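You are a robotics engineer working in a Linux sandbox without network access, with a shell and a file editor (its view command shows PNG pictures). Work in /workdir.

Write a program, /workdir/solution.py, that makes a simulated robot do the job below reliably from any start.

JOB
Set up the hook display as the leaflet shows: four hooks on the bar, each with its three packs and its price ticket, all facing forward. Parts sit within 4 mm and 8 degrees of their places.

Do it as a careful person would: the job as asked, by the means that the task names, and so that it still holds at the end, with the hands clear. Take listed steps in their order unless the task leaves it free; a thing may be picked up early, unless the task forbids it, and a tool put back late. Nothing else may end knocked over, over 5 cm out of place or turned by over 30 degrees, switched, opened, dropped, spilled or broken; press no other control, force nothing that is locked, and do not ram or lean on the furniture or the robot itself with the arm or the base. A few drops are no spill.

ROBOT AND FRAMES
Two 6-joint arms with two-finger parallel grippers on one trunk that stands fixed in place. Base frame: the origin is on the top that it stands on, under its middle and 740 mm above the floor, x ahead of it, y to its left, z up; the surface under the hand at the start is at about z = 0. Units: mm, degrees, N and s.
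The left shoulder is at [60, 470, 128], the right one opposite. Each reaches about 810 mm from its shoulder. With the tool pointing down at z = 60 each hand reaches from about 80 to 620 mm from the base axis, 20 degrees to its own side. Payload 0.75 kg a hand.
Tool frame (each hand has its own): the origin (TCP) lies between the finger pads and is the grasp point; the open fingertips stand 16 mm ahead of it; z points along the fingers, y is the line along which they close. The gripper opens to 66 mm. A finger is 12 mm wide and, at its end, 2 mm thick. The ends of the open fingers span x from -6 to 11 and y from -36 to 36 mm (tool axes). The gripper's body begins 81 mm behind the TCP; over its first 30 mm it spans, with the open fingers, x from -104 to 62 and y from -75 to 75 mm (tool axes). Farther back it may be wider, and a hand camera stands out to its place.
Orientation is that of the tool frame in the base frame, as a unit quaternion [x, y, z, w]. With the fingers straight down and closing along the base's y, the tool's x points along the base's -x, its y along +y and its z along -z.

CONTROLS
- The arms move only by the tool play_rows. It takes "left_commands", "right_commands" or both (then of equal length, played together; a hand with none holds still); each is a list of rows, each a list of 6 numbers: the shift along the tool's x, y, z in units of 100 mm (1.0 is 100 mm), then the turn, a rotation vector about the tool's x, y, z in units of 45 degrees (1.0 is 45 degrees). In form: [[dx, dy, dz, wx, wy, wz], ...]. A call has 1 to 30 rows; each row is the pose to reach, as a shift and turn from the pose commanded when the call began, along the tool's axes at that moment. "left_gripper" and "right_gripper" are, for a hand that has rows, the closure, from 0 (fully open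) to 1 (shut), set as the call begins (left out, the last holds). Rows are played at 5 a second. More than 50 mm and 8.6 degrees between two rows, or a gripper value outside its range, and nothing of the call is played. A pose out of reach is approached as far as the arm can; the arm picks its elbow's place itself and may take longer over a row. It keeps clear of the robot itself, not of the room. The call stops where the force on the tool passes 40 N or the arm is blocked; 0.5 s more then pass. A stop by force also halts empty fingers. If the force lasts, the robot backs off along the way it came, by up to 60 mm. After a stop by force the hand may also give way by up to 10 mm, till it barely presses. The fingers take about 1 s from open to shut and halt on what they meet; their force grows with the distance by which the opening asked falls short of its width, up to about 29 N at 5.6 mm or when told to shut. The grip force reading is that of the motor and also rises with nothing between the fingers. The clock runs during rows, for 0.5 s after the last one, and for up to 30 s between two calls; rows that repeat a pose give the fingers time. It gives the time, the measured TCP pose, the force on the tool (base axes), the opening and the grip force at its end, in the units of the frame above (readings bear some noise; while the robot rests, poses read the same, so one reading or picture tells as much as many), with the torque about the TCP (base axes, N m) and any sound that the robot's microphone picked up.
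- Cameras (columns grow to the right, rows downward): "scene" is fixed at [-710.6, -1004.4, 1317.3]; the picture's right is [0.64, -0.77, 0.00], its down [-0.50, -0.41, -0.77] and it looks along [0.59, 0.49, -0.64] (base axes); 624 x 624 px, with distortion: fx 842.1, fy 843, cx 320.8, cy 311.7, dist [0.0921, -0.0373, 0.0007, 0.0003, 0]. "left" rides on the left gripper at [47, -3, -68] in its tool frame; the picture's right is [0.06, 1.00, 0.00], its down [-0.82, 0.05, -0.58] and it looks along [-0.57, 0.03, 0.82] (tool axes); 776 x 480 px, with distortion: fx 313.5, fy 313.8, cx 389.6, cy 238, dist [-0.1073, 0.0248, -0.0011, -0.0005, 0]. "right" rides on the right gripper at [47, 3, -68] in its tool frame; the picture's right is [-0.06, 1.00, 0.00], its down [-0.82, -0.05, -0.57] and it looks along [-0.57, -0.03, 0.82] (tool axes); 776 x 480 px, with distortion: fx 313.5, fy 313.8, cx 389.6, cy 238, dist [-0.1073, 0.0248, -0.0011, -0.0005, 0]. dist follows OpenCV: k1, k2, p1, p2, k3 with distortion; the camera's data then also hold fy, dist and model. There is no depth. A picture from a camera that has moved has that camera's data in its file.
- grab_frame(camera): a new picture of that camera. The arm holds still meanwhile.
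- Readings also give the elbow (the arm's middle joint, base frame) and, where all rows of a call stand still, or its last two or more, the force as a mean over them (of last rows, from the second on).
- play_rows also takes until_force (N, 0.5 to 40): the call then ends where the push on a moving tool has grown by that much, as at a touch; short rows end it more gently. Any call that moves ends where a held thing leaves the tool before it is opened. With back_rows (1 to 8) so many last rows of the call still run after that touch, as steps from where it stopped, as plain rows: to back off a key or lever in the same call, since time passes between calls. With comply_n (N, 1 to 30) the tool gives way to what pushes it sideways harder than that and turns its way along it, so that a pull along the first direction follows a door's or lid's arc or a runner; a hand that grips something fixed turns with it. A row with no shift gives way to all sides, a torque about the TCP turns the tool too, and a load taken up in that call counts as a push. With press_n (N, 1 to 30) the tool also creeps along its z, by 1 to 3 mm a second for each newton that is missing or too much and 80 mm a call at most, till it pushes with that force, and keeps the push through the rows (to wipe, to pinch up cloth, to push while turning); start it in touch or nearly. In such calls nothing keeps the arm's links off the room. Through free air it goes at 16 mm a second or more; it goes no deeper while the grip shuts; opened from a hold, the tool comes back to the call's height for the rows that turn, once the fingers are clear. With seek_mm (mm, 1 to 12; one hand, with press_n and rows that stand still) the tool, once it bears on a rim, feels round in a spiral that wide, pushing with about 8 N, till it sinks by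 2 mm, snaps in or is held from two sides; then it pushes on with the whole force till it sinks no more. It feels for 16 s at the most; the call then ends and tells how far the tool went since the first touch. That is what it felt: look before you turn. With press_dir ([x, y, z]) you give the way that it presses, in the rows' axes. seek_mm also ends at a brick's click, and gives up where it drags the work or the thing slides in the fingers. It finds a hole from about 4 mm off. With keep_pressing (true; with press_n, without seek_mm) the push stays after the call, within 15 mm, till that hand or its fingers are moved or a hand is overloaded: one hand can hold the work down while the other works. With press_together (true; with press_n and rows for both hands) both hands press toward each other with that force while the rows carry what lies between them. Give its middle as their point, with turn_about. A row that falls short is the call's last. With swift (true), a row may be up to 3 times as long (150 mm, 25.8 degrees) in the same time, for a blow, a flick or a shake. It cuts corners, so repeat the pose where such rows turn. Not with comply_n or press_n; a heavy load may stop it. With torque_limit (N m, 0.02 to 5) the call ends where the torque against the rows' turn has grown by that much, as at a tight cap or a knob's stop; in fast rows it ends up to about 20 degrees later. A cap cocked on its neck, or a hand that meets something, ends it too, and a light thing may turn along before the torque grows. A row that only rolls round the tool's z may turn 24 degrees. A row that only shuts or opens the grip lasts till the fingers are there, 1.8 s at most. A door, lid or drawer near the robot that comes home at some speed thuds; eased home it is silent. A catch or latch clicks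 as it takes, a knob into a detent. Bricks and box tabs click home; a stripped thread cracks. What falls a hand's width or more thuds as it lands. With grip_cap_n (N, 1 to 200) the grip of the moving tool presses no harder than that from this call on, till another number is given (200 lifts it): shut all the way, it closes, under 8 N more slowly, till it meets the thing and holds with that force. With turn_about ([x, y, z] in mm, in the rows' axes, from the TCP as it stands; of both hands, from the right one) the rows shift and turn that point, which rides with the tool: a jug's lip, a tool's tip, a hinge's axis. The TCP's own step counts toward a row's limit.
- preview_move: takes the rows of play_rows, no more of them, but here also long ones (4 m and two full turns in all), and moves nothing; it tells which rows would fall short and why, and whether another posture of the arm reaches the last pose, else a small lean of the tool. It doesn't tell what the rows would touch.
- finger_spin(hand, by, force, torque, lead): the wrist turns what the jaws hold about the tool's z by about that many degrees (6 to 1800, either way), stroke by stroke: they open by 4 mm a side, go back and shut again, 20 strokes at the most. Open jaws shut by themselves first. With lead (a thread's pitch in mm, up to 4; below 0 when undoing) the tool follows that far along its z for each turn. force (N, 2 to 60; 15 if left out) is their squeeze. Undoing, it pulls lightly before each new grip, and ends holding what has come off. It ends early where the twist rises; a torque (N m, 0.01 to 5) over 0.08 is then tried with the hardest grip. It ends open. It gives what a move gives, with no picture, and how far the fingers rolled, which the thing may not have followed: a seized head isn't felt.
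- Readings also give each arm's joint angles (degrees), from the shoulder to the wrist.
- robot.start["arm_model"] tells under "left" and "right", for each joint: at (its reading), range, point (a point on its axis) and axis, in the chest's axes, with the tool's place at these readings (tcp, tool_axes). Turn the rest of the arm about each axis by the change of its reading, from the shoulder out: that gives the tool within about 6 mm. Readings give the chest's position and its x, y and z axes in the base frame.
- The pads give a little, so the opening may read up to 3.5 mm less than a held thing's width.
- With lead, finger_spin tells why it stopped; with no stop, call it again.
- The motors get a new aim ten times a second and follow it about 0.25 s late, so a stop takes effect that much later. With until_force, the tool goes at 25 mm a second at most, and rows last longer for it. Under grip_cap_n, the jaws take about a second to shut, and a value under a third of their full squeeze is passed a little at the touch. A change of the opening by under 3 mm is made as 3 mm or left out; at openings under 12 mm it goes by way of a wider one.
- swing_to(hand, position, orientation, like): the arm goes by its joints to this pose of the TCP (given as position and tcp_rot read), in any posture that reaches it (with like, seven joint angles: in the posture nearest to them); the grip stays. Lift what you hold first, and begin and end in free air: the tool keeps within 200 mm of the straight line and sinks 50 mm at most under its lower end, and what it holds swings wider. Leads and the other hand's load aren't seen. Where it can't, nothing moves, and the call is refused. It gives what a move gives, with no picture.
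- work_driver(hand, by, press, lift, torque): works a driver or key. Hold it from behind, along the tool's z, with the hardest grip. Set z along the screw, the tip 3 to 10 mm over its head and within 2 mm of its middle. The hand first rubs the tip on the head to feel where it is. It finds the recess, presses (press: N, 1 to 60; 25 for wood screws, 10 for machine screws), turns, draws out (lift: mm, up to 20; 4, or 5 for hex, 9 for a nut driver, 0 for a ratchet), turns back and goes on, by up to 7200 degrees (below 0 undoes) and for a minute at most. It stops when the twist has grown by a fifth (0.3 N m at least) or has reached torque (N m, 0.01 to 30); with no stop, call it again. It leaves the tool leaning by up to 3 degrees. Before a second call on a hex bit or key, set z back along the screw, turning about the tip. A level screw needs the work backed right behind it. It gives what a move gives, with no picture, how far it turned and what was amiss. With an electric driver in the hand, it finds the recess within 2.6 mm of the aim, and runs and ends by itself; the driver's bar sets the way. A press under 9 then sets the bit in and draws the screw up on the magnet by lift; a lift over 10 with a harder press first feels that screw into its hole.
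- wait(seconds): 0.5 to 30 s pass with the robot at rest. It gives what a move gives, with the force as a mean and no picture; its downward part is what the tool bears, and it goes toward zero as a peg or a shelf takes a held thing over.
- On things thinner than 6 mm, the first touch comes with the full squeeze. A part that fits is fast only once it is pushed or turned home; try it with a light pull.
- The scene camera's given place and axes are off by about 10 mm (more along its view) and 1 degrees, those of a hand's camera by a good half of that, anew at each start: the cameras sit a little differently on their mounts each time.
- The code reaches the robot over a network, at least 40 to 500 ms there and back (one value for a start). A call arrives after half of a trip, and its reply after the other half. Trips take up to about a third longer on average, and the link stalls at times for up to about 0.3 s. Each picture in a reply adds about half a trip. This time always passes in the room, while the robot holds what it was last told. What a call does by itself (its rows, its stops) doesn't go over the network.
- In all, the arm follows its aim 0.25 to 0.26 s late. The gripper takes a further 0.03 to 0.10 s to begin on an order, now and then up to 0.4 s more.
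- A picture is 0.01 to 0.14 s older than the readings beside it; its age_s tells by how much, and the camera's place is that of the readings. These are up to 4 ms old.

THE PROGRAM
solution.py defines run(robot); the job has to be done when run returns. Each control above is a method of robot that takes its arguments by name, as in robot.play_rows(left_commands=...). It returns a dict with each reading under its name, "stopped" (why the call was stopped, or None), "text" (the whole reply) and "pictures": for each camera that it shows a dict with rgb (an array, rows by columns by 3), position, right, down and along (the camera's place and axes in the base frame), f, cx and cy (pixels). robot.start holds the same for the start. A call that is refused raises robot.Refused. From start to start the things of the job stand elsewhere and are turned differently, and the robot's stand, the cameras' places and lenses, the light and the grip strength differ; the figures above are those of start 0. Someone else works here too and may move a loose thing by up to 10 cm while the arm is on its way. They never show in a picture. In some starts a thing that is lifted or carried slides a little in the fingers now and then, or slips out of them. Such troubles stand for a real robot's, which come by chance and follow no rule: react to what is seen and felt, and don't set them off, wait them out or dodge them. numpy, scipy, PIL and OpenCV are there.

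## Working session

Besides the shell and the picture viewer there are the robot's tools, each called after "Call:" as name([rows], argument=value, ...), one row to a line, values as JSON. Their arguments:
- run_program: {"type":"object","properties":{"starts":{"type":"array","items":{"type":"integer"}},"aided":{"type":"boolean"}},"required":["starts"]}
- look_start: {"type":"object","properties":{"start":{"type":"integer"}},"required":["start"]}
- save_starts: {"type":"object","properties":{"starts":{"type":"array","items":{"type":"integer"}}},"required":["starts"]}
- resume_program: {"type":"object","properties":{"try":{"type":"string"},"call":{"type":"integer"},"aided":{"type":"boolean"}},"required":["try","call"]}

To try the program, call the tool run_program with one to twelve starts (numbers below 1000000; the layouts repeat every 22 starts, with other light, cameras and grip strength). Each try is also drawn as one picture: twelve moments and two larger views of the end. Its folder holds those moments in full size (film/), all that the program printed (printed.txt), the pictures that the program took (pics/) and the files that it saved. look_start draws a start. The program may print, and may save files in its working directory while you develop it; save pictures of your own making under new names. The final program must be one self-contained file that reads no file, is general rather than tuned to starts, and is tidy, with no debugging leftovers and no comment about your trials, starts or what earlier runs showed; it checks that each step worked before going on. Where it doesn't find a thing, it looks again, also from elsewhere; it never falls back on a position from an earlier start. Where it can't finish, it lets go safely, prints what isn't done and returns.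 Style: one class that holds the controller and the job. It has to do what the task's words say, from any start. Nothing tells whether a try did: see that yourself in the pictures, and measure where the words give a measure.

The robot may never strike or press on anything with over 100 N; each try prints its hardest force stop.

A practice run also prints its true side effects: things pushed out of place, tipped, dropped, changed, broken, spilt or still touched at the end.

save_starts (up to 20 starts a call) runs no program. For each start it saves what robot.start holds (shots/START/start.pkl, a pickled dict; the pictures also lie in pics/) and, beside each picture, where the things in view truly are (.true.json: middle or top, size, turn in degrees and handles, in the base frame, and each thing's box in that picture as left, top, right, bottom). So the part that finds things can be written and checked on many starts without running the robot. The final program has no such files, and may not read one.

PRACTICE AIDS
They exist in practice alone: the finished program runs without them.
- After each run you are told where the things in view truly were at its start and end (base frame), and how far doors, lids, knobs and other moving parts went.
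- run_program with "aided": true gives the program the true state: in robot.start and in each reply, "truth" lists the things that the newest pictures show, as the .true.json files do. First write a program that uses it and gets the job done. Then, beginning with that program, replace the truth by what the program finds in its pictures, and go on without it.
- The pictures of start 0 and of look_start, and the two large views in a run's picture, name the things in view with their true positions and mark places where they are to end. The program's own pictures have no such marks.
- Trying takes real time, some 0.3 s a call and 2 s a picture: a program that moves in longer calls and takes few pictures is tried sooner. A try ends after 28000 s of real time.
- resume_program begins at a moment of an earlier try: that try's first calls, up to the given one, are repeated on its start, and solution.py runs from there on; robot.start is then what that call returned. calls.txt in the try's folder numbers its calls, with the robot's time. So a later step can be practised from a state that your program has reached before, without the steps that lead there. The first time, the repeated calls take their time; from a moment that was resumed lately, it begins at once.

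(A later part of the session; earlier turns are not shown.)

```bash
cd /workdir && cat src/d_bench.py
```

```text
# ---------------------------------------------------------------------------------------- bench

class Bench:
    """What the pictures have shown of the table and all that stands on it."""

    def __init__(self, origin, arms, dice):
        self.origin, self.arms, self.dice = origin, arms, dice
        self.stand = Body(STAND, pose(origin))
        self.fixtures, self.leeway = {}, {}
        for name, (shape, offset, leeway) in FIXTURES.items():
            self.fixtures[name] = Body(shape, pose(origin + offset))
            self.leeway[name] = np.array([leeway, leeway, 0.5, 0.1, 0.1, leeway / 5])
        self.fixed = [self.stand, *self.fixtures.values(), Body(WALL, pose(origin)), Body(MAST, np.eye(4))]
        self.fixed += [Body(SOCKET, pose(arm.shoulder * [1, 1, 0])) for arm in arms]
        self.bounds = [Body(NEIGHBOURS, pose(origin))] + [Body(SELF_GUARD, body.pose) for body in self.fixed[-2:]]
        self.display = Body(DISPLAY, pose(origin))
        self.middle = X * (origin[0] - 215)  # where both hands reach well
        self.steps = display_slots(origin)
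        self.slots = [slot for step in self.steps for slot in step]
        self.parts = []
        self.corners = TABLE + origin[:2]
        cells = np.mgrid[tuple(slice(low + 20, high, 25) for low, high in self.corners.T)].reshape(2, -1).T
        cells = np.c_[cells, np.full(len(cells), 20)]
        for body in self.fixed:
            cells = cells[body.shape.distance(apply(inverse(body.pose), cells)) > 3]
        self.cells, self.unseen = cells, np.ones(len(cells))

    @staticmethod
    def find_stand(view, wrist):
        """The stand's origin, or None. Its lean in the picture is put down to a turn of the wrist."""
        found = []
        for x, y in itertools.product(range(350, 501, 50), range(-160, 161, 40)):
            stand = Body(STAND, pose((x, y, 0))).loosen([18, 18, 14, 3, 3, 3])
            share = hunt(view, stand, [stand], tries=1)
            found.append((share * min(view.support(stand)[1] / 350, 1), stand.pose))
            if found[-1][0] > 0.8:
                break
        share, at = max(found, key=lambda entry: entry[0])
        return (wrist + (at[:3, 3] - wrist) @ at[:3, :3]) * [1, 1, 0] if share > 0.55 else None

    def missing(self):
        """The kinds of which too few parts are known for sure."""
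        return [kind for kind, count in COUNTS.items() if sum(p.kind is kind and p.trusted for p in self.parts) < count]

    def loose(self):
        return [part for part in self.parts if not part.placed]

    def covered(self, slot):
        """Whether a part hangs on a slot's hook, or a pack in front of its pack."""
        return any(other.filled and (other.hook is slot or other.hook and other.kind is slot.kind
                                     and other.place[0] < slot.place[0]) for other in self.slots)

    def is_open(self, slot):
        """Whether a slot is empty and can be filled."""
        return not slot.filled and (slot.hook is None or slot.hook.filled and not self.covered(slot))

    def astray(self):
        """The slots whose parts should be set right, first those that make room for the others."""
        slots = [slot for slot in self.slots if slot.filled and slot.adjustments < 3 and slot.astray(self.covered(slot))]
        return sorted(slots, key=lambda slot: np.sign(slot.error()[0]) * slot.nominal[0, 3])

    def doubt_all(self):
        """Has every part looked at once more."""
        for part in self.parts:
            part.doubt_left, part.looks = 0.26, 2

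    def things(self, *without):
        """All bodies but the arms, what they hold, and those named."""
        without += tuple(arm.load for arm in self.arms)
        return [body for body in self.fixed + self.parts if body not in without]

    def obstacles(self, *without):
        """The same, and the spaces that a hand has to stay out of."""
        return self.things(*without) + self.bounds

    def lasting(self, part):
        """The obstacles, other than a part, that cannot be cleared away."""
        return [body for body in self.obstacles(part) if body not in self.parts or body.slot or body.kind.name == 'ticket']

    def on_table(self, points):
        return ((points[..., :2] > self.corners[0] + 5) & (points[..., :2] < self.corners[1] - 5)).all(-1)

    def forget(self, part):
        self.parts.remove(part)
        if part.slot:
            part.slot.part = None
        distance = np.linalg.norm((self.cells - part.middle)[:, :2], axis=1)
        self.unseen = np.maximum(self.unseen, np.exp(-(distance / (150 if part.trusted else 50)) ** 2))

    def study(self, view, arm):
        """Learns from a picture where the camera and the things are."""
        bodies = self.things()
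        for other in self.arms:
            bodies += other.bodies()[-2:] if other is arm else other.bodies()
        self.locate(view, arm, bodies)
        if view.located:
            self.locate_fixtures(view, bodies)
        for other in self.arms:
            if other is not arm and other.load:
                self.watch(view, other)
        for part in sorted(self.parts, key=lambda p: np.linalg.norm(p.middle - view.eye)):
            if part in bodies and not self.review(view, part, bodies):
                self.forget(part)
                bodies.remove(part)
        if self.missing():
            puzzling = self.discover(view, bodies)
            self.unseen *= 1 - self.coverage(view, self.cells, bodies) * np.where(
                view.read(puzzling, view.project(self.cells)[0]), 0.5, 0.97)
        missing = self.missing()
        self.parts = [part for part in self.parts if part.trusted or part.kind in missing]
        if not missing:
            self.unseen[:] = 0.02

    def find_in_hand(self, view, arm):
        """Measures how the load sits between the fingers. Returns how well the picture bears that out.
        A ticket that is held by its faces shows only its edge, and so only how its plane lies."""
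        own = copy.copy(view)
        own.pose = arm.mount
        grip, best = arm.grip, 0.0
        part = Part(arm.load.kind, None)
        part.pivot, part.front = apply(grip.tool, FINGERTIP - 6 * Z), arm.load.front
        spreads = ([2, 0.7, 2, 1.5, 3, 1.5], [4, 1, 6, 3, 10, 3], [7, 2, 10, 10, 25, 10])
        if part.kind.name == 'ticket' and grip.width < 6:
            spreads = ([0.01, 0.5, 0.01, 1, 0.01, 1],)
        for level, spread in enumerate(spreads):
            for share in (0, 1, 0.5) if grip.hold else (0,):
                if level < 2 or best < 0.7:
                    part.pose = inverse(between(grip.tool, grip.other, share))
                    hunt(own, part.loosen(spread), [part])
                    share, match = self.judge(own, part, [])
                    if share > 0.1 and match > best + 0.04 * max(level, 1):
                        best, found = match, part.pose
        if best > 0.45:
            part.pose = found
            self.read_print(own, part, [])
            grip.tool, arm.load.front = inverse(part.pose), part.front
        return best

    def watch(self, view, arm):
        """Measures an arm's load in a picture that the other hand took."""
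        part, bodies = arm.load, self.things() + arm.bodies()[1:]
        before, across = part.pose, abs(arm.tool[:3, 1])
        slop = 0.5 if view.located and arm.view.located else 3
        for size in (1.5, 7):
            if self.judge(view, part, bodies)[0] > 0.3:
                spread = np.r_[size * np.sqrt(1 - across ** 2) + slop, 1.5 * size * across + 0.7 + slop / 2]
                hunt(view, part.loosen(spread), [part], bodies)
                part.spread = None
                if self.judge(view, part, bodies)[1] > 0.7 - size / 60:
                    arm.grip.tool, part.seen = inverse(part.pose) @ arm.tool, view.number
                    return
                part.pose = before

    def locate(self, view, arm, bodies):
        """Finds the camera's true pose from the stand, if enough of that is in sight."""
        marks = [self.stand] + [self.fixtures[name] for name in ('rail', 'rack') if self.leeway[name][:2].max() < 2]
        if sum(view.support(mark, bodies)[1] for mark in marks) < 70:
            return
        slopes = arm.error_slopes(arm.read)
        spread = np.hypot(1.5 * np.sqrt(np.diag(slopes @ arm.errors.doubt @ slopes.T)), [1.5] * 3 + [0.3] * 3)
        view.pivot = inverse(arm.mount)[:3, 3]
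        view.loosen(spread)
        support = hunt(view, view, marks, bodies, tries=2)
        stray = np.linalg.norm(difference(view.pose, view.anchor, view.pivot) / spread)
        view.located = support > 0.55 and stray < 5
        if view.located:
            arm.calibrate(view.pose @ inverse(arm.mount), view.doubt)
        else:
            view.pose = view.anchor
        view.spread = None

    def locate_fixtures(self, view, bodies):
        """Narrows down where the rail, the ticket rack and the leaflet stand."""
        for name, body in self.fixtures.items():
            leeway, before = self.leeway[name], body.pose
            if leeway[:2].max() > 1.5 and view.support(body, bodies)[1] > 90:
                if hunt(view, body.loosen(leeway), [body], bodies) > 0.7:
                    blur = np.sqrt(np.diag(view.doubt))[:3].max() * np.array([1, 1, 0, 0, 0, 0.2])
                    self.leeway[name] = np.minimum(leeway, 3 * np.sqrt(np.diag(body.doubt)) + blur + 0.3)
                else:
                    body.pose = before
                body.spread = None

    @staticmethod
    def coverage(view, points, bodies):
        """How well a view shows each point: 1 near and in plain sight, 0 hidden."""
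        pixels, depth = view.project(points)
        seen = (depth > 40) & (abs(pixels - view.centre) < view.centre * [0.85, 0.88]).all(1)
        worth = np.clip((700 - np.linalg.norm(points - view.eye, axis=1)) / 250, 0, 1) * seen
        seen = worth > 0
        worth[seen] *= ~view.hidden(points[seen], bodies)
        return worth

    @staticmethod
    def judge(view, part, bodies):
        """The share of a part that is in sight, and how well (0 to 1) the picture bears it out."""
        kind = part.kind
        facing, seen, pixels = view.sees(part, kind.skin, kind.normals, bodies)
        if seen.sum() < 8:
            return 0.0, 0.0
        points, found = view.agreement(part, bodies)
        support = found.sum() / max(len(found), 1)
        if kind.colour:
            paint = view.read((view.tint if kind.name == 'pack' else view.paint)[kind.colour], pixels)
            painted = max(paint[which].sum() / (which.sum() + 0.5) for which in (seen, seen & ~kind.printed))
            support = min(support + 0.1, painted + (0.05 if kind.name == 'pack' else 0.45), (support + painted) / 2 + 0.05)
        else:
            head = found[apply(inverse(part.pose), points)[:, 0] > -PLATE - 1]
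            support = min(support, (head.sum() + 3) / (len(head) + 3) + 0.15)
        return seen.sum() / facing.sum() * min(len(found) / 25, 1), support

    def review(self, view, part, bodies):
        """Follows a known part in a new picture. False if it is not there any more."""
        distance = np.linalg.norm(part.middle - view.eye)
        if distance > 650 or view.project(part.middle)[1] < 0:
            return True
        share, _ = self.judge(view, part, bodies)
        if share < (0.08 if distance < 220 and part.nearest == np.inf else 0.3):
            return True
        before, results = part.pose, []
        if part.slot:
            rest = part.slot.rest() @ (HALF_TURN if before[0, 0] < 0 else np.eye(4))
            anchors = [(shifted(rest, (before - rest)[:3, 3] * (part.kind.play[:3] > 1.5)), part.kind.play)]
        else:
            anchors = [(rest, np.array([4, 4, 1.2, 1, 1, 3.5])) for rest in self.rests_near(part)]
        if not anchors or part.slot:
            anchors.append((before, np.array([3, 3, 3, 4, 4, 4])))
        for widely, (anchor, spread) in itertools.product((False, True), anchors):
            if results and max(results)[0] > (0.6 if part.slot else 0.7 if widely else 1):
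                break
            part.pose = anchor
            if not widely:
                fit([view], [part.loosen(spread)], bodies, (min(3 + 900 / distance, 9), 4, 2, 2))
            elif share > 0.45 and distance < 500:
                hunt(view, part.loosen(1.7 * spread), [part], bodies)
            else:
                break
            share, match = self.judge(view, part, bodies)
            results.append((match - 0.05 * widely - 0.06 * (anchor is before), len(results), share, match, part.pose))
        share, match, found = max(results)[2:]
        part.pose, part.spread = before, None
        range_ = distance / max(share, 0.1)
        if match > 0.55:
            if range_ < 1.3 * part.nearest + 60:
                part.pose, part.nearest = found, range_
            if part.slot is None or not part.placed:
                self.read_print(view, part, bodies)
            part.seen = view.number
            part.doubt_left *= 1 - 0.85 * np.clip((match - 0.5) * 4, 0, 1) * np.clip((750 - range_) / 350, 0, 1)
            if part.placed and view.located and range_ < 550:
                part.slot.record(found)
        if not part.trusted and part.slot is None:
            return match > 0.6 or share < 0.6 or range_ > 1.2 * part.nearest
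        if match > 0.4 or share < 0.75 or distance > 450:
            return True
        if part.slot and part.trusted:
            part.question()
            return True
        return False

    def sockets(self):
        return [self.fixtures['rack'].pose @ pose(place) for place in RACK_SOCKETS]

    def rests_near(self, part):
        """The poses near that of a part in which it would rest on the table or in the rack."""
        found = [at for socket in self.sockets() for at in (socket, socket @ HALF_TURN)
                 if part.kind.name == 'ticket' and np.linalg.norm(difference(at, part.pose)) < 14]
        for rest, twin in itertools.product(part.kind.rests, (np.eye(4), HALF_TURN)[:2 if part.kind.colour else 1]):
            rest = rest @ twin
            if angle(rest[2, :3], part.pose[2, :3]) < 13 and abs(rest[2, 3] - part.pose[2, 3]) < 10:
                spin = part.pose[:3, :3] @ rest[:3, :3].T
                at = pose(rotation=turn(Z * bearing(spin[:2, 0] + spin[1::-1, 1] * [1, -1]))) @ rest
                at = shifted(at, (part.middle - apply(at, part.shape.middle)) * [1, 1, 0])
                if not any(np.allclose(at, other) for other in found):
                    found.append(at)
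        return found

    @staticmethod
    def read_print(view, part, bodies):
        """Tells a part's coloured front from its pale back, and turns its pose round if need be."""
        kind = part.kind
        if kind.colour is None:
            return
        face = kind.skin[kind.printed]
        inner = kind.printed & ((kind.skin > face.min(0) + 5) & (kind.skin < face.max(0) - 5))[:, 1:].all(1)
        _, seen, pixels = view.sees(part, kind.skin[inner], kind.normals[inner], bodies)
        if seen.sum() > 15:
            painted = view.read(view.paint[kind.colour], pixels[seen]).mean() / (0.3 if kind.name == 'pack' else 0.12)
            area = cv2.contourArea(cv2.convexHull(pixels[seen].astype(np.float32)))
            part.front -= kind.normals[inner][seen][0, 0] * np.clip(painted - 1, -1, 1) * min(area / 600, 2)
        if part.front < 0:
            part.pose, part.front = part.pose @ HALF_TURN, -part.front

    def discover(self, view, bodies):
        """Looks for the missing parts. Returns a mask of what stays unexplained."""
        grid = np.stack(np.meshgrid(*map(np.arange, view.size)), -1)[::4, ::4]
        riders = view.silhouette([(shape, view.pose @ at) for shape, at in view.riders], 5)
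        puzzling = np.zeros(view.valid.shape, bool)

        def over_table(level):
            points = view.on_level(grid, level)
            near = self.on_table(points) & (np.linalg.norm(points - view.eye, axis=-1) < 680)
            return cv2.resize(near.astype(np.uint8), tuple(view.size)) > 0

        def covered(which, grow):
            return view.silhouette([(b.shape, b.pose) for b in which], grow)

        self.try_seats(view, bodies)
        for colour in COLOURS:
            kinds = [kind for kind in self.missing() if kind.colour == colour]
            if kinds:
                twins = [b for b in bodies if isinstance(b, Part) and b.kind.colour == colour]
                mask = (view.paint[colour] & over_table(40) & ~riders & ~covered(twins, 5)
                        & ~covered([self.fixtures['leaflet']], 3))
                puzzling |= self.explain(view, mask, kinds, bodies)
        if HOOKS in self.missing():
            paint = cv2.dilate(np.any(list(view.paint.values()), 0).astype(np.uint8), np.ones((9, 9))) > 0
            mask = ((view.gradients(view.smooth)[2] > 0.45) & view.valid & over_table(0) & ~riders & ~paint
                    & ~covered(bodies, 6))
            puzzling |= self.explain(view, mask, [HOOKS], bodies)
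        return cv2.dilate(puzzling.astype(np.uint8), np.ones((15, 15))) > 0

    def admit(self, view, part, bodies):
        share, _ = self.judge(view, part, bodies)
        part.nearest, part.seen = np.linalg.norm(part.middle - view.eye) / share, view.number
        self.read_print(view, part, bodies)
        self.parts.append(part)
        bodies.append(part)

    def try_seats(self, view, bodies):
        """Looks for missing parts in the sockets of the rack and in the empty slots."""
        tickets = list(TICKETS.values())
        seats = [(at, tickets, None) for at in self.sockets()]
        for slot in self.slots:
            if slot.part is None and (slot.hook is None or slot.hook.filled):
                seats += [(shifted(slot.rest(), X * by), tickets if slot.kind in tickets else [slot.kind], slot)
                          for by in ((0, -7, 7, -14) if slot.kind.name == 'pack' else (0,))]
        for at, kinds, slot in seats:
            for kind in (kind for kind in kinds if kind in self.missing()):
                part = Part(kind, at)
                if np.linalg.norm(part.middle - view.eye) > 520 or self.judge(view, part, bodies)[0] < 0.6 or \
                        any(np.linalg.norm(part.middle - other.middle) < 15 for other in self.parts):
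                    break
                fit([view], [part.loosen([2.5, 2.5, 1, 1, 2, 1.5])], bodies, (6, 4, 2, 2))
                part.spread = None
                if self.judge(view, part, bodies)[1] > 0.68:
                    part.front = 1.5
                    if slot:
                        part.leave(slot)
                    self.admit(view, part, bodies)

    def explain(self, view, mask, kinds, bodies):
        """Adds the parts that account for the blobs of a mask. Returns the blobs that are left."""
        count, labels = cv2.connectedComponents(cv2.dilate(mask.astype(np.uint8), np.ones((7, 7))))
        sizes = np.bincount(labels[mask], minlength=count)
        left = np.zeros_like(mask)
        for label in np.argsort(-sizes)[:6]:
            for _ in range(3):
                blob = mask & (labels == label)
                pixels = np.argwhere(blob)[:, ::-1]
                if len(pixels) < 50:
                    break
                scale = (view.on_level(pixels.mean(0), 30) - view.eye) @ view.pose[:3, 2] / view.f
                if len(pixels) * scale ** 2 < 170 if kinds[0].colour else np.ptp(pixels, axis=0).max() * scale < 25:
                    break
                part = self.identify(view, mask, pixels, kinds, bodies)
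                if part is None:
                    left |= blob
                    break
                self.admit(view, part, bodies)
                mask = mask & ~view.silhouette([(part.shape, part.pose)], 5)
        return left

    def identify(self, view, mask, pixels, kinds, bodies):
        """The part that best accounts for some pixels of a mask, or None. It is first taken to be
        upright, then to rest in another way, and at last to lean on something."""
        paint = cv2.GaussianBlur(mask.astype(np.float32), (0, 0), 2)
        near = np.linalg.norm(view.on_level(pixels.mean(0), 30) - view.eye) < 430
        tumbled = Rotation.random(400, rng=self.dice).as_matrix()
        room, found = Room(self.things()), []
        for stage, count in enumerate((3000, 6000, 12000)[:2 + near]):
            for kind in kinds:
                rests = kind.rests[(kind.rests[:, 2, 2] > 0.9) == (stage == 0)]
                if stage == 2:
                    rests = np.array([grounded(kind.shape, rotation) for rotation in tumbled])
                if not len(rests):
                    continue
                for at in view.guesses(kind, pixels, rests, paint if kind.colour else None, self.dice, count)[:3 + stage]:
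                    part = Part(kind, at).loosen([6, 6, 2, 2, 3, 10] if stage < 2 else [10] * 6)
                    fit([view], [part], bodies, (5, 3, 2, 2))
                    part.spread = None
                    share, match = self.judge(view, part, bodies)
                    outline = view.silhouette([(part.shape, part.pose)], 3)
                    accounted = (mask & outline).sum() / min(len(pixels), outline.sum() * (0.4 if kind.colour else 0.3) + 1)
                    gaps = [distance for distance, body in room.gaps([(part.shape, part.pose)], 6) if body]
                    if (share > (0.55, 0.75, 0.8)[stage] and match > (0.64, 0.68, 0.72)[stage] and accounted > 0.5
                            and self.on_table(part.middle) and min(gaps, default=0) > -7 and (gaps or stage < 2)
                            and all(np.linalg.norm(part.pose[:3, 3] - other.pose[:3, 3]) > 20 for other in self.parts)):
                        found.append((match + 0.3 * (mask & outline).sum() / len(pixels) - 0.04 * stage, match, part))
            if found and max(match for _, match, _ in found) > 0.8:
                break
        return max(found, key=lambda entry: entry[0])[2] if found else None
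```

```bash
cd /workdir && cat src/e_plan.py
```

```text
# ------------------------------------------------------------------------------------- planning

class Station:
    """A place where a part is taken up, put down or handed over, with the part's poses on the way there."""

    def __init__(self, shape, way, bodies, slot=None, cost=0, taking=None):
        self.shape, self.way, self.bodies, self.slot, self.cost = shape, way, bodies, slot, cost
        self.taking = taking  # the other hand's move
        self.strain, self.access = functools.cache(self.strain), functools.cache(self.access)

    def rooms(self):
        """The surroundings, and the part by itself."""
        return Room(self.bodies), Room([Body(self.shape, self.way[-1])])

    def strain(self, arm, grip):
        """A quick measure of how near the arm would come to its limits."""
        ends = [arm.joints(at @ grip.tool) for at in (self.way[0], self.way[-1])]
        slack, elbow = min(map(arm.slack, ends)), min(joints[2] for joints in ends)
        return max(1 - slack / 14, 0) + max(2 - elbow / 18, 0) ** 2 if slack > -6 else np.inf

    def access(self, arm, grip, needed=2.0):
        """What the lack of room costs, and the tool's pose from which the open hand comes in."""
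        tool = self.way[-1] @ grip.tool
        held = self.sweep(arm, [at @ grip.tool for at in self.way[::-1]], grip.width, self.rooms[0], needed)
        if held >= 0:
            for far, back in itertools.product((48, 28), (-tool[:3, 2], unit(Z - tool[:3, 2]), Z)):
                outside = shifted(tool, back * far)
                empty = self.sweep(arm, [tool, outside], grip.opening, self.rooms[0], needed)
                if empty >= 0 and self.frees([tool, outside], grip.opening, needed):
                    return 2.5 * (1 - min(held, empty)) ** 2 + (48 - far) / 40, outside
        return np.inf, None

    def way_in(self, arm, grip):
        """That pose, or None; once the move is under way, less room will do."""
        return next((outside for needed in (2.0, -1.0)
                     if (outside := self.access(arm, grip, needed)[1]) is not None), None)

    def frees(self, tools, width, needed):
        """Whether the open hand passes the part along some poses."""
        return all(self.rooms[1].clear(hand(tool, width), needed) for tool in stepped(tools, 10))

    def admits(self, arm, tool):
        """Whether the arm, from its elbow to the middle line of its hand, fits at a pose."""
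        return (arm.slack(arm.joints(tool) * [1, 1, 1, 1, 1, 0]) > -4
                and self.rooms[0].clear([(SPINE, tool)] + arm.links(tool, 0)[3:], -1))

    def rate(self, arm, grip):
        """A measure, in mm, of the room that a grip leaves; below zero where there is none."""
        tool, least, lacking = self.way[-1] @ grip.tool, 13.0, 0.0
        for at in (tool, self.way[0] @ grip.tool, shifted(tool, tool[:3, 2] * -28)):
            if grip.skew > grip.hold.skew or lacking < -40 or not self.admits(arm, at):
                return -np.inf
            links, slack = arm.links(at, grip.opening), arm.slack(arm.joints(arm.reading_for(at)))
            gaps = [distance for distance, _ in self.rooms[0].gaps(links, 13)] + [4 * slack - 3]
            if at is tool:
                gaps += [4 * distance - 5 for distance, body in self.rooms[1].gaps(links[:3], 4.5) if body]
            least, lacking = min(least, *gaps), lacking + sum(min(distance, 0) for distance in gaps)
        return least + 0.3 * lacking - 0.1 * grip.skew

    def polish(self, arm, grip, step, dice):
        """The rating of the best grip found within some degrees of a given one, and that grip."""
        best = self.rate(arm, grip)
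        for _ in range(25):
            tried = grip.hold.grip(np.clip(grip.shares + dice.normal(size=3) * step / 25, 0, 1),
                                   turn(dice.normal(size=3) * step) @ grip.tool[:3, :3])
            if (worth := self.rate(arm, tried)) > best:
                best, grip = worth, tried
        return best, grip

    def improvise(self, arm, holds, dice):
        """Searches all ways to pinch the part for those that leave an arm the most room."""
        found = []
        for axes in Rotation.random(9000, rng=dice).as_matrix():
            hold, shares = holds[dice.integers(len(holds))], dice.uniform(size=3)
            if len(found) < 2400 and self.way[-1][2, :3] @ axes[:, 2] < 0 and \
                    self.admits(arm, self.way[-1] @ hold.grip(shares, axes).tool):
                grips = [hold.grip(shares, axes @ turn(Z * roll)) for roll in range(0, 360, 20)]
                found += [(self.rate(arm, grip), grip) for grip in grips]
        for count, step in ((24, 7), (12, 4), (6, 2.5), (6, 1.2)):
            found = [self.polish(arm, grip, step, dice)
                     for worth, grip in sorted(found, key=lambda entry: -entry[0])[:count] if worth > -np.inf]
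        return [grip for worth, grip in found if worth > -2]

    @staticmethod
    def sweep(arm, tools, width, room, needed):
        """The room that the arm has along some poses: 1 is ample, below 0 too little."""
        least, before = 11.0, None
        for tool in stepped(tools, 17):
            joints = arm.reach(tool, needed)
            if joints is None or before is not None and abs(joints - before).max() > 20:
                return -1
            least, before = room.clearance(arm.links(tool, width), least), joints
            if least < needed:
                return -1
        return (least - needed) / (11 - needed)


Move = collections.namedtuple('Move', 'cost arm part grip stations')  # the first station is its goal


def feasible(moves, most=None, spent=frozenset()):
    """Yields the moves that can be made, with their full cost, roughly from the cheapest on. It tries
    so many at the most, and none whose goal is spent."""
    bounds = [move.cost + sum(s.strain(move.arm, move.grip) for s in move.stations) for move in moves]
    for k in itertools.islice((k for k in np.argsort(bounds) if spent.isdisjoint(moves[k].stations)), most):
        move, cost = moves[k], bounds[k]
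        for station in move.stations:
            if cost < np.inf:
                cost += station.access(move.arm, move.grip)[0]
        if cost < np.inf:
            yield move._replace(cost=cost)


def cheapest(moves, among=8):
    return min(itertools.islice(feasible(moves), among), key=lambda move: move.cost, default=None)


def travel_length(a, b):
    """About how far the hand goes between two sets of joint angles."""
    return np.linalg.norm((a - b) * [9, 9, 7, 4, 5, 4], axis=-1)


def detours(arm, start, goal, dice):
    """Joint angles by way of which a route may lead."""
    nodes = []
    for end in (start, goal):
        tool = arm.frames(end)[5]
        inward = unit((arm.shoulder - tool[:3, 3]) * [1, 1, 0])
        steps = [Z * up + back for up in (50, 110, 170) for back in (0, 70 * inward)]
        steps += [-70 * X, -70 * X + 90 * Z, -80 * tool[:3, 2]]
        nodes += [arm.joints(shifted(tool, step)) for step in steps]
        nodes += [end - [0, back, 0, 0, 0, 0] for back in (12, 30)]
    for share in dice.uniform(size=30):
        nodes.append(np.clip(start + (goal - start) * share + dice.normal(size=6) * [18, 12, 16, 20, 18, 25]
                             - [0, 18, 0, 0, 0, 0], *arm.limits.T))
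    return [joints for joints in nodes if arm.slack(joints) >= 0]


def height(placed):
    """How high the hand and its load are, up to where nothing is in their way."""
    return min(lowest(placed[:-4]), HEADROOM)


def escape(arm, joints, room, dice, margin, climb):
    """Joint angles that lead in small steps out of a tight place, always toward more room."""
    def cramp(tool):
        joints = arm.joints(tool)
        slack, placed = arm.slack(joints), arm.laden(joints)
        if slack < min(arm.slack(path[0]), 0) or abs(joints - path[-1]).max() > 15:
            return np.inf
        return sum((24 - distance) ** 4 for distance, _ in room.gaps(placed, 24)) / 2000 - climb * height(placed)

    path, step = [joints], np.r_[Z, 0, 0, 0]
    for _ in range(24):
        tool, placed = arm.frames(path[-1])[5], arm.laden(path[-1])
        if room.clear(placed, margin) and (climb < 0.2 or height(placed) == HEADROOM):
            break
        for scatter in (0.8, 0.4, 0.2):
            steps = unit(np.vstack([step, step + dice.normal(size=(12, 6)) * scatter]))
            tools = [nudged(tool, step * [14, 14, 14, 3, 3, 3], tool[:3, 3]) for step in steps]
            best = np.argmin(cramps := [cramp(at) for at in tools])
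            step = steps[best]
        if cramps[best] < cramp(tool):
            path.append(arm.joints(tools[best]))
    return path


def connect(arm, start, goal, room, dice, margin):
    """Joint angles that lead to a goal clear of everything, and above the loose things if that can
    be; None if none are found."""
    def passable(i, j):
        count = int(lengths[i, j] / (1.5 * margin)) + 1
        for share in sorted(np.arange(1, count + 1) / count, key=lambda s: s * 7.3 % 1):
            joints = nodes[i] + (nodes[j] - nodes[i]) * share
            placed = arm.laden(joints)
            needed = min(margin, *(at_ends - 1.5 + 0.1 * travel_length(joints, nodes[:2])))
            if height(placed) < min(heights[i], heights[j]) - 12 or not room.clear(placed, needed):
                return False
        return True

    nodes = np.array([start, goal] + detours(arm, start, goal, dice))
    placings = [arm.laden(joints) for joints in nodes]
    at_ends = np.array([room.clearance(placed, 30) for placed in placings[:2]])
    keep = [k for k, placed in enumerate(placings) if k < 2 or room.clear(placed, margin)]
    nodes, heights = nodes[keep], np.array([height(placings[k]) for k in keep])
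    places = np.array([placings[k][-5][1][:2, 3] for k in keep])
    low = np.minimum((HEADROOM - heights) / 40, 2)
    lengths = travel_length(nodes[:, None], nodes[None])
    costs = lengths + 90 + 1.5 * (low[:, None] + low) * np.linalg.norm(places[:, None] - places, axis=2)
    checked = set()
    for _ in range(60):
        previous = dijkstra(costs, indices=1, return_predecessors=True)[1]
        if previous[0] < 0:
            break
        path = [0]
        while path[-1] != 1:
            path.append(previous[path[-1]])
        for i, j in zip(path, path[1:]):
            if (i, j) not in checked and not passable(i, j):
                costs[i, j] = costs[j, i] = np.inf
                break
            checked.add((i, j))
        else:
            return list(nodes[path[1:]])
    return None


def route(arm, start, goal, room, dice):
    """The same, begun and ended in small steps where there is little room."""
    for margin, climb in ((20, 0.05), (12, 0.1), (20, 0.3), (12, 0.3), (6, 0.3)):
        out, back = (escape(arm, end, room, dice, 9 + 30 * climb, climb) for end in (start, goal))
        middle = connect(arm, out[-1], back[-1], room, dice, margin)
        if middle is not None:
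            return out[1:] + middle + back[-2::-1]
    return None
```

```bash
cd /workdir && sed -n 1,400p src/f_job.py
```

```text
# ------------------------------------------------------------------------------------------ job

class Setback(Exception):
    """A step did not work out; the job goes on from what is seen then."""


class Job:
    """The controller of both arms, and the job that it does with them."""

    def __init__(self, robot):
        self.robot = robot
        self.dice = np.random.default_rng(0)
        self.arms = [Arm(name, robot.start) for name in ('left', 'right')]
        self.bench = None
        self.knocks = 0  # moves that were stopped by force

    def other(self, arm):
        return self.arms[arm is self.arms[0]]

    # ---------------------------------------------------------------------------------- motion

    def play(self, arm, poses, **options):
        """Commands some poses, one a row."""
        for k in range(0, len(poses), 20):
            batch = poses[k:k + 20]
            rows = [[*p[:3, 3] / 100, *turn_of(p) / 45] for p in inverse(arm.aim) @ batch]
            try:
                reply = self.robot.play_rows(**{arm.name + '_commands': rows}, **options)
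            except self.robot.Refused as refusal:
                raise Setback(f'a move of the {arm.name} arm was refused') from refusal
            arm.aim, stop = batch[-1], reply['stopped']
            self.note(reply)
            if stop or 'out of reach' in reply['text']:
                for each in self.arms if stop else [arm]:
                    each.lose_aim()
                self.knocks += bool(stop) and 'left the tool' not in stop
                self.check_load(arm)
                raise Setback(f'the {arm.name} arm {"was stopped" if stop else "fell short"}')
        self.check_load(arm)

    def note(self, reply):
        for arm in self.arms:
            arm.note(reply)
            if arm.load:
                arm.load.pose = arm.tool @ inverse(arm.grip.tool)

    def check_load(self, arm):
        """Notices when the load has slipped out of the fingers, or nearly so."""
        part = arm.load
        if part and arm.width < arm.grip.least:
            self.note(self.robot.wait(seconds=1.5))
            if arm.width > 0.6:
                arm.grip = arm.grip.slid(arm.width)
                self.look(arm)
                raise Setback(f'a {part.kind} slid in the {arm.name} hand')
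            arm.load = None
            self.bench.forget(part)
            self.set_fingers(arm, arm.grip.opening)
            raise Setback(f'a {part.kind} slipped out of the {arm.name} hand')

    def follow(self, arm, path, touching=False):
        """Leads the joints through some angles, making up for their sag and friction."""
        ways, turned, poses = np.zeros(6), arm.angles, [arm.aim]
        for joints in path:
            ways = np.where(abs(joints - turned) > 0.08, np.sign(joints - turned), ways)
            turned = np.where((joints - turned) * ways > 0, joints, turned)
            last, goal = poses[-1], arm.command(joints, ways)
            step = difference(goal, last)
            count = int(max(np.linalg.norm(step[:3]) / 48, np.linalg.norm(step[3:]) / 8.4)) + 1
            poses += [between(last, goal, (k + 1) / count) for k in range(count)]
        self.play(arm, poses[1:])
        if np.linalg.norm(difference(arm.frames(path[-1])[5], arm.read)) > 25:
            arm.lose_aim()
            raise Setback(f'the {arm.name} arm is not where it was sent')
        if not touching:
            arm.learn_lag(ways)

    @staticmethod
    def eased(rows):
        """Shares of a move that takes so many rows at full speed, begun and ended gently."""
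        steps = np.r_[0.4, np.ones(int(rows)), 0.4]
        return np.cumsum(steps) / steps.sum()

    def swing(self, arm, waypoints):
        """Goes from one set of joint angles to the next; at half the pace once it has knocked into something."""
        path, a, pace = [], arm.angles, np.array([42, 7.8]) / (2 if self.knocks else 1)
        for b in waypoints:
            tools = [arm.frames(a + (b - a) * share)[5] for share in np.linspace(0, 1, 6)]
            steps = np.array([difference(p, q) for p, q in zip(tools, tools[1:])]).reshape(-1, 2, 3)
            path += [a + (b - a) * share for share in self.eased(5 * (np.linalg.norm(steps, axis=2) / pace).max())]
            a = b
        self.follow(arm, path)

    def go(self, arm, goal):
        """Goes to some joint angles by a clear route."""
        room = Room(self.bench.obstacles() + self.other(arm).bodies())
        waypoints = None if goal is None else route(arm, arm.angles, goal, room, self.dice)
        if waypoints is None:
            raise Setback(f'the {arm.name} arm finds no clear route')
        arm.away = True
        self.swing(arm, waypoints)
        arm.away = goal is not arm.parked

    def travel(self, arm, goal):
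        """The same, with the other arm out of the way unless that holds something."""
        other = self.other(arm)
        if other.away and not other.load:
            self.go(other, other.parked)
        self.go(arm, goal)

    def glide(self, arm, tools, pace=14, touching=False):
        """Moves the tool along straight lines, by so many mm a row."""
        path, a = [], arm.read
        for b in map(arm.reading_for, tools):
            rows = np.linalg.norm(difference(b, a) * [1, 1, 1, 3, 3, 3]) / pace
            path += [arm.joints(between(a, b, share)) for share in self.eased(rows)]
            a = b
        self.follow(arm, path, touching)

    def settle(self, arm, tool, within, point=(0, 0, 0)):
        """Brings a point of the tool to within some mm of its place, along each base axis. Every joint
        that is moved stops a little off its aim, so only those that matter are. Returns the miss."""
        weights = np.r_[np.ones(3) / within, np.ones(3) * 0.5]
        for attempt in range(12):
            miss = difference(tool, arm.tool, point)
            if np.linalg.norm(miss * weights) < 0.9 + attempt / 10 or attempt == (11 if np.linalg.norm(miss) < 5 else 3):
                break
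            levers = leverage(arm.read[:3, :3] @ point) @ arm.levers(arm.angles)[0] * weights[:, None]
            choices = []
            for used in list(itertools.product((0, 1), repeat=6))[1:]:
                step = np.linalg.solve((levers * used).T @ (levers * used) + np.eye(6) * 0.02,
                                       (levers * used).T @ (miss * weights))
                choices.append((np.sum((levers @ step - miss * weights) ** 2) + np.sum((0.12 * levers * used) ** 2)
                                + 9 * np.sum((abs(step) < 0.09) * used), step))
            self.follow(arm, [arm.angles + min(choices, key=lambda choice: choice[0])[1]])
        return difference(tool, arm.tool, point)[:3]

    def set_fingers(self, arm, width, squeeze=200):
        self.play(arm, [arm.aim], grip_cap_n=squeeze, **{arm.name + '_gripper': 1 - width / 66})

    # --------------------------------------------------------------------------------- looking

    def photograph(self, arm):
        view = View(self.robot.grab_frame(camera=arm.name)['pictures'][arm.name])
        arm.read, arm.view = view.pose @ inverse(arm.stated_mount), view
        view.riders = [(shape, inverse(arm.mount) @ at) for shape, at in fingers(arm.width) + [(YOKE, np.eye(4))]]
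        return view

    def look(self, arm):
        """Takes a picture and learns what it can from it."""
        view = self.photograph(arm)
        if arm.load:
            self.bench.find_in_hand(view, arm)
            view.riders.append((arm.load.shape, inverse(arm.grip.tool @ arm.mount)))
        view.pose = arm.tool @ arm.mount
        self.bench.study(view, arm)
        if arm.load:
            arm.load.pose = arm.tool @ inverse(arm.grip.tool)
        return view

    def get_ready(self):
        """Measures each camera's place against its fingers, then finds the stand."""
        for arm in self.arms:
            self.swing(arm, [arm.parked])
            for tilt in (65, 75, 55):
                self.swing(arm, [arm.joints(pose((390, arm.side * 330, 340), pointing(0, tilt)))])
                view = self.photograph(arm)
                view.pose, view.riders = arm.stated_mount, []
                if hunt(view, view.loosen([6, 6, 6, 0.4, 0.4, 0.4]), [Body(*f) for f in fingers(arm.width)]) > 0.8:
                    arm.mount = view.pose
                    break
            self.swing(arm, [arm.parked])
        for (x, y, heading), arm in itertools.product(((190, 210, -40), (160, 90, -15), (250, 330, -65)), self.arms):
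            self.swing(arm, [arm.joints(pose((x, arm.side * y, 330), pointing(arm.side * heading, 8)))])
            view = self.photograph(arm)
            view.pose = arm.tool @ arm.mount
            origin = Bench.find_stand(view, arm.tool[:3, 3])
            if origin is not None:
                self.bench, arm.away = Bench(origin, self.arms, self.dice), True
                self.bench.study(view, arm)
                return True
            self.swing(arm, [arm.parked])
        return False

    def outlooks(self, arm, points, heading=180, tilts=(-25, 30), ranges=(230, 420)):
        """Some poses of the tool, within reach, in which its camera is aimed at these points."""
        tools = []
        for target in self.dice.choice(points, 600):
            axes = pointing(self.dice.uniform(-heading, heading), self.dice.uniform(*tilts))
            ray = axes @ unit(np.array([self.dice.uniform(-0.7, -0.1), self.dice.uniform(-0.3, 0.3), 1]))
            tool = pose(target - ray * self.dice.uniform(*ranges) - axes @ arm.mount[:3, 3], axes)
            if HEADROOM + 25 < tool[2, 3] < 400 and len(tools) < 50 and arm.slack(arm.joints(tool)) > 4:
                tools.append(tool)
        return tools

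    def vantage(self, choices, points, then=None):
        """Of some tool poses for each arm, the arm and the joint angles that give the best view of
        some points, for the least travel to there and on to where the arm is to go then."""
        holders = [body for arm in self.arms if arm.load for body in arm.bodies()]
        bodies, options = self.bench.things() + holders, []
        for arm, tools in choices.items():
            view = copy.copy(arm.view)
            for tool in tools:
                view.pose, joints = tool @ arm.mount, arm.joints(tool)
                effort = travel_length(arm.angles, joints) + 700 * self.other(arm).away
                if then is not None:
                    effort += 3 * travel_length(joints, then)
                options.append((self.bench.coverage(view, points, bodies).mean() / (1500 + effort), arm, tool))
        room, holder = Room(self.bench.obstacles()), Room(holders)
        for gain, arm, tool in sorted(options, key=lambda option: -option[0]):
            joints = arm.reach(tool)
            if gain > 0 and joints is not None:
                placed = arm.laden(joints)
                if height(placed) == HEADROOM and room.clear(placed, 18) and holder.clear(placed, 60):
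                    return arm, joints
        return None, None

    def survey(self):
        """Looks about till every part is found and has been seen well, or looking brings no more."""
        bench = self.bench
        for count in range(36):
            unsure, missing = [part for part in bench.parts if part.unsure], bench.missing()
            points = [bench.cells] + [part.surroundings() for part in unsure]
            if count % 3 == 2 and any(kind.name == 'ticket' for kind in missing):
                points += [apply(at, Z * 35) for at in bench.sockets()] * 6
            weights, points = bench.unseen * bool(missing), np.vstack(points)
            if not unsure and weights.sum() < 2:
                break
            weights = np.r_[weights, [4] * (len(points) - len(weights))]
            points = self.dice.choice(points, 300, p=weights / weights.sum())
            arm, joints = self.vantage({arm: self.outlooks(arm, points) for arm in self.arms}, points)
            if arm is None:
                break
            self.travel(arm, joints)
            view = self.look(arm)
            for part in unsure:
                part.looks += bench.coverage(view, part.middle[None], [])[0] + 0.15
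            bench.unseen *= 0.95

    # -------------------------------------------------------------------------------- planning

    def way_up(self, part, bodies):
        """The poses by which a part comes free, from the last one back to where it is."""
        if part.slot:
            way = part.slot.way()
            return [shifted(part.pose, (at - way[-1])[:3, 3]) for at in way]
        room, body = Room(bodies), lambda at: [(part.shape, at)]
        needed = min(room.clearance(body(part.pose), 5) - 1.5, 3) if part.pose[2, 3] > 0 else -9
        sideways = [turn(Z * (bearing(part.pose[:3, 0]) + a)) @ X * far
                    for far in (40, 80, 130) for a in (0, 180, 45, -45, 90, -90, 135, -135)]
        for steps in [[Z * 25]] + [[step + Z * 25, step + Z * 9, Z * 9] for step in sideways]:
            way = [shifted(part.pose, step) for step in steps] + [part.pose]
            if all(room.clear(body(at), needed + 0.5 * min(at[2, 3] - part.pose[2, 3], 6))
                                for at in stepped(way, 8)[:-1]):
                return way
        return [shifted(part.pose, Z * 25), part.pose]

    def source(self, part, bodies=None):
        bodies = self.bench.obstacles(part) if bodies is None else bodies
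        for arm in self.arms:
            if arm.load is part:
                return Station(part.shape, [part.pose], bodies + arm.bodies()[1:])
        return Station(part.shape, self.way_up(part, bodies), bodies)

    def target(self, slot, part):
        return Station(part.shape, slot.way(), self.bench.obstacles(part), slot, slot.failures)

    def pickups(self, part, bodies=None):
        """The ways to get hold of a part, as the beginnings of moves."""
        for arm in self.arms:
            if arm.load is part:
                return [Move(0, arm, part, arm.grip, ())]
        source = self.source(part, bodies)
        return [Move(grip.cost + 0.6 * self.other(arm).away + part.failures + part.misgiving(grip),
                     arm, part, grip, (source,)) for arm in self.arms for grip in part.kind.grips + part.grips]

    def awkwardness(self, part, bodies):
        """What it costs to get hold of a part among some bodies."""
        move = cheapest(self.pickups(part, bodies), 5)
        return move.cost - part.failures if move else np.inf

    def examine(self, part):
        """Searches for further grips if the usual ones leave little room at a part."""
        for bodies, bearable in ((self.bench.lasting(part), 3.5), (self.bench.obstacles(part), 9)):
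            if part.searches < 6 and self.awkwardness(part, bodies) > bearable + 3 * bool(part.grips):
                part.searches += 1
                for arm in self.arms:
                    part.grips += self.source(part, bodies).improvise(arm, part.kind.holds, self.dice)
                return

    def delivery(self, parts, slots, bearable=np.inf):
        """The best move that takes one of the parts straight to one of the slots, unless it is too awkward."""
        moves = []
        for part in parts:
            pickups = [move for move in self.pickups(part) if move.grip.cost < FIRM]
            for target in (self.target(slot, part) for slot in slots if slot.kind is part.kind):
                moves += [move._replace(cost=move.cost + target.cost, stations=(target,) + move.stations)
                          for move in pickups]
        move = cheapest(moves)
        return move if move and move.cost < bearable + 2 * move.part.moves else None

    def spots(self, part, rest, avoid):
        """Free places on the table where a part could rest in a given way. They are clear of the
        display, unless the part is due and so will not stay."""
        bench = self.bench
        passing = avoid is None and any(slot.kind is part.kind for slot in self.due())
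        bodies = bench.obstacles(part) + [bench.display] * (not passing)
        room, spots = Room(bodies), []
        cells = bench.cells[(bench.cells[:, 0] > 70) & (bench.cells[:, 0] < bench.origin[0] - 60)
                            & (abs(bench.cells[:, 1]) < 600)]
        if avoid is not None:
            cells = cells[np.linalg.norm((cells - avoid)[:, :2], axis=1) > 190]
        odds = 1 + 4 * (abs(cells[:, 1]) < 150)
        for space in (48, 32, 20):
            for cell in self.dice.choice(cells, 900, p=odds / odds.sum()):
                at = pose(rotation=turn(Z * self.dice.uniform(-180, 180) * self.dice.choice([0.2, 1]))) @ rest
                at = shifted(at, (cell - apply(at, part.shape.middle)) * [1, 1, 0])
                if len(spots) < 120 and room.clear([(part.shape, shifted(at, Z * 50))], space) and \
                        all(body is None for _, body in room.gaps([(part.shape, at)], 0.65 * space)):
                    hindering = gap(part.shape, at, DISPLAY, bench.display.pose, 48) < 48
                    if passing or not hindering:
                        spots.append(Station(part.shape, [shifted(at, Z * 40), at], bodies, None,
                                             (48 - space) / 14 + hindering))
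            if len(spots) > 80:
                break
        return spots

    def goals(self, part, most):
        """Some arms and grips, as moves, with which a part could be fitted once its turn has come."""
        bench, goals = self.bench, []
        slots = [slot for slot in bench.slots if slot.kind is part.kind and not slot.filled]
        for slot, arm in itertools.product(slots if part.kind is HOOKS else slots[:1], self.arms):
            target = Station(part.shape, slot.way(), bench.lasting(part))
            goals += itertools.islice(feasible([Move(grip.cost, arm, part, grip, (target,)) for grip in part.kind.firm]), most)
        return goals

    def relays(self, part, avoid=None):
        """Yields moves that put a part down elsewhere, the best first, each with whether the part
        could be taken to a slot from there."""
        goals, pickups = self.goals(part, 6), self.pickups(part)
        for rest in part.kind.rests[:3]:
            suited = [move for move in pickups if lowest([(HAND, rest @ move.grip.tool)]) > 8]
            by_arm = [feasible([move for move in suited if move.arm is arm]) for arm in self.arms]
            spots, tried = None, set()
            while len(tried) < 16 and (firsts := [move for moves in by_arm for move in itertools.islice(moves, 10)]):
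                spots, moves = self.spots(part, rest, avoid) if spots is None else spots, []
                for spot in spots:
                    onward = min((goal.cost + spot.strain(goal.arm, goal.grip) for goal in goals), default=np.inf)
                    far = np.linalg.norm((spot.way[-1] - part.pose)[:2, 3]) / 700
                    aside = np.linalg.norm((spot.way[-1][:3, 3] - self.bench.middle)[:2]) / 150
                    moves += [move._replace(cost=move.cost + spot.cost + far + min(onward, 8 + aside), stations=(spot,))
                              for move in firsts if spot not in tried]
                for move in feasible(moves, 400, tried):
                    tried.add(move.stations[0])
                    yield move, any(feasible([goal._replace(stations=move.stations) for goal in goals]))
            if tried:
                return

    def relay(self, part, avoid=None, makeshift=True):
        """The best of those moves from which the part can go on; else, as a makeshift, the best."""
        first = None
        for move, leads_on in self.relays(part, avoid):
            if leads_on:
                return move
            first = first or move
        return first if makeshift else None

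    def meeting(self, giving, taking):
        """A move that begins as one does and leads to a place in the air where another can take over."""
        def rate(at):
            place = Station(shape, [at], [])
            return sum(place.strain(move.arm, move.grip) + (at[2] @ move.grip.tool[:, 2] + 1) ** 2
                       for move in (giving, taking))

        shape, bodies = giving.part.shape, self.bench.obstacles(giving.part)
        poses = [pose(self.bench.middle + self.dice.uniform((-50, -60, 190), (20, 60, 280)), axes)
                 for axes in Rotation.random(1500, rng=self.dice).as_matrix()]
        for at in sorted(poses, key=rate)[:12]:
            cost = rate(at)
            for one, other in itertools.permutations((giving, taking)):
                links = [Body(*link) for link in other.arm.links(at @ other.grip.tool, other.grip.width)]
                cost += Station(shape, [at], bodies + links).access(one.arm, one.grip)[0]
            if cost < 2.5:
                return giving._replace(cost=giving.cost + cost, stations=(Station(shape, [at], bodies, taking=taking),))
        return None

    def handover(self, part):
        """A move that passes a part to the other hand, which can then fit it, or else pass it back."""
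        def returns():
            for arm, grip in itertools.product(self.arms, part.kind.firm):
                goal = next((goal for goal in goals if goal.arm is not arm and grip.suits(goal.grip)), None)
                if goal:
                    yield Move(grip.cost + goal.cost, arm, part, grip, ())

        pickups, goals = self.pickups(part), sorted(self.goals(part, 60), key=lambda move: move.cost)
        givings = [move for arm in self.arms
                   for move in itertools.islice(feasible([move for move in pickups if move.arm is arm]), 60)]
        for takings in (goals, returns()) if givings else ():
```

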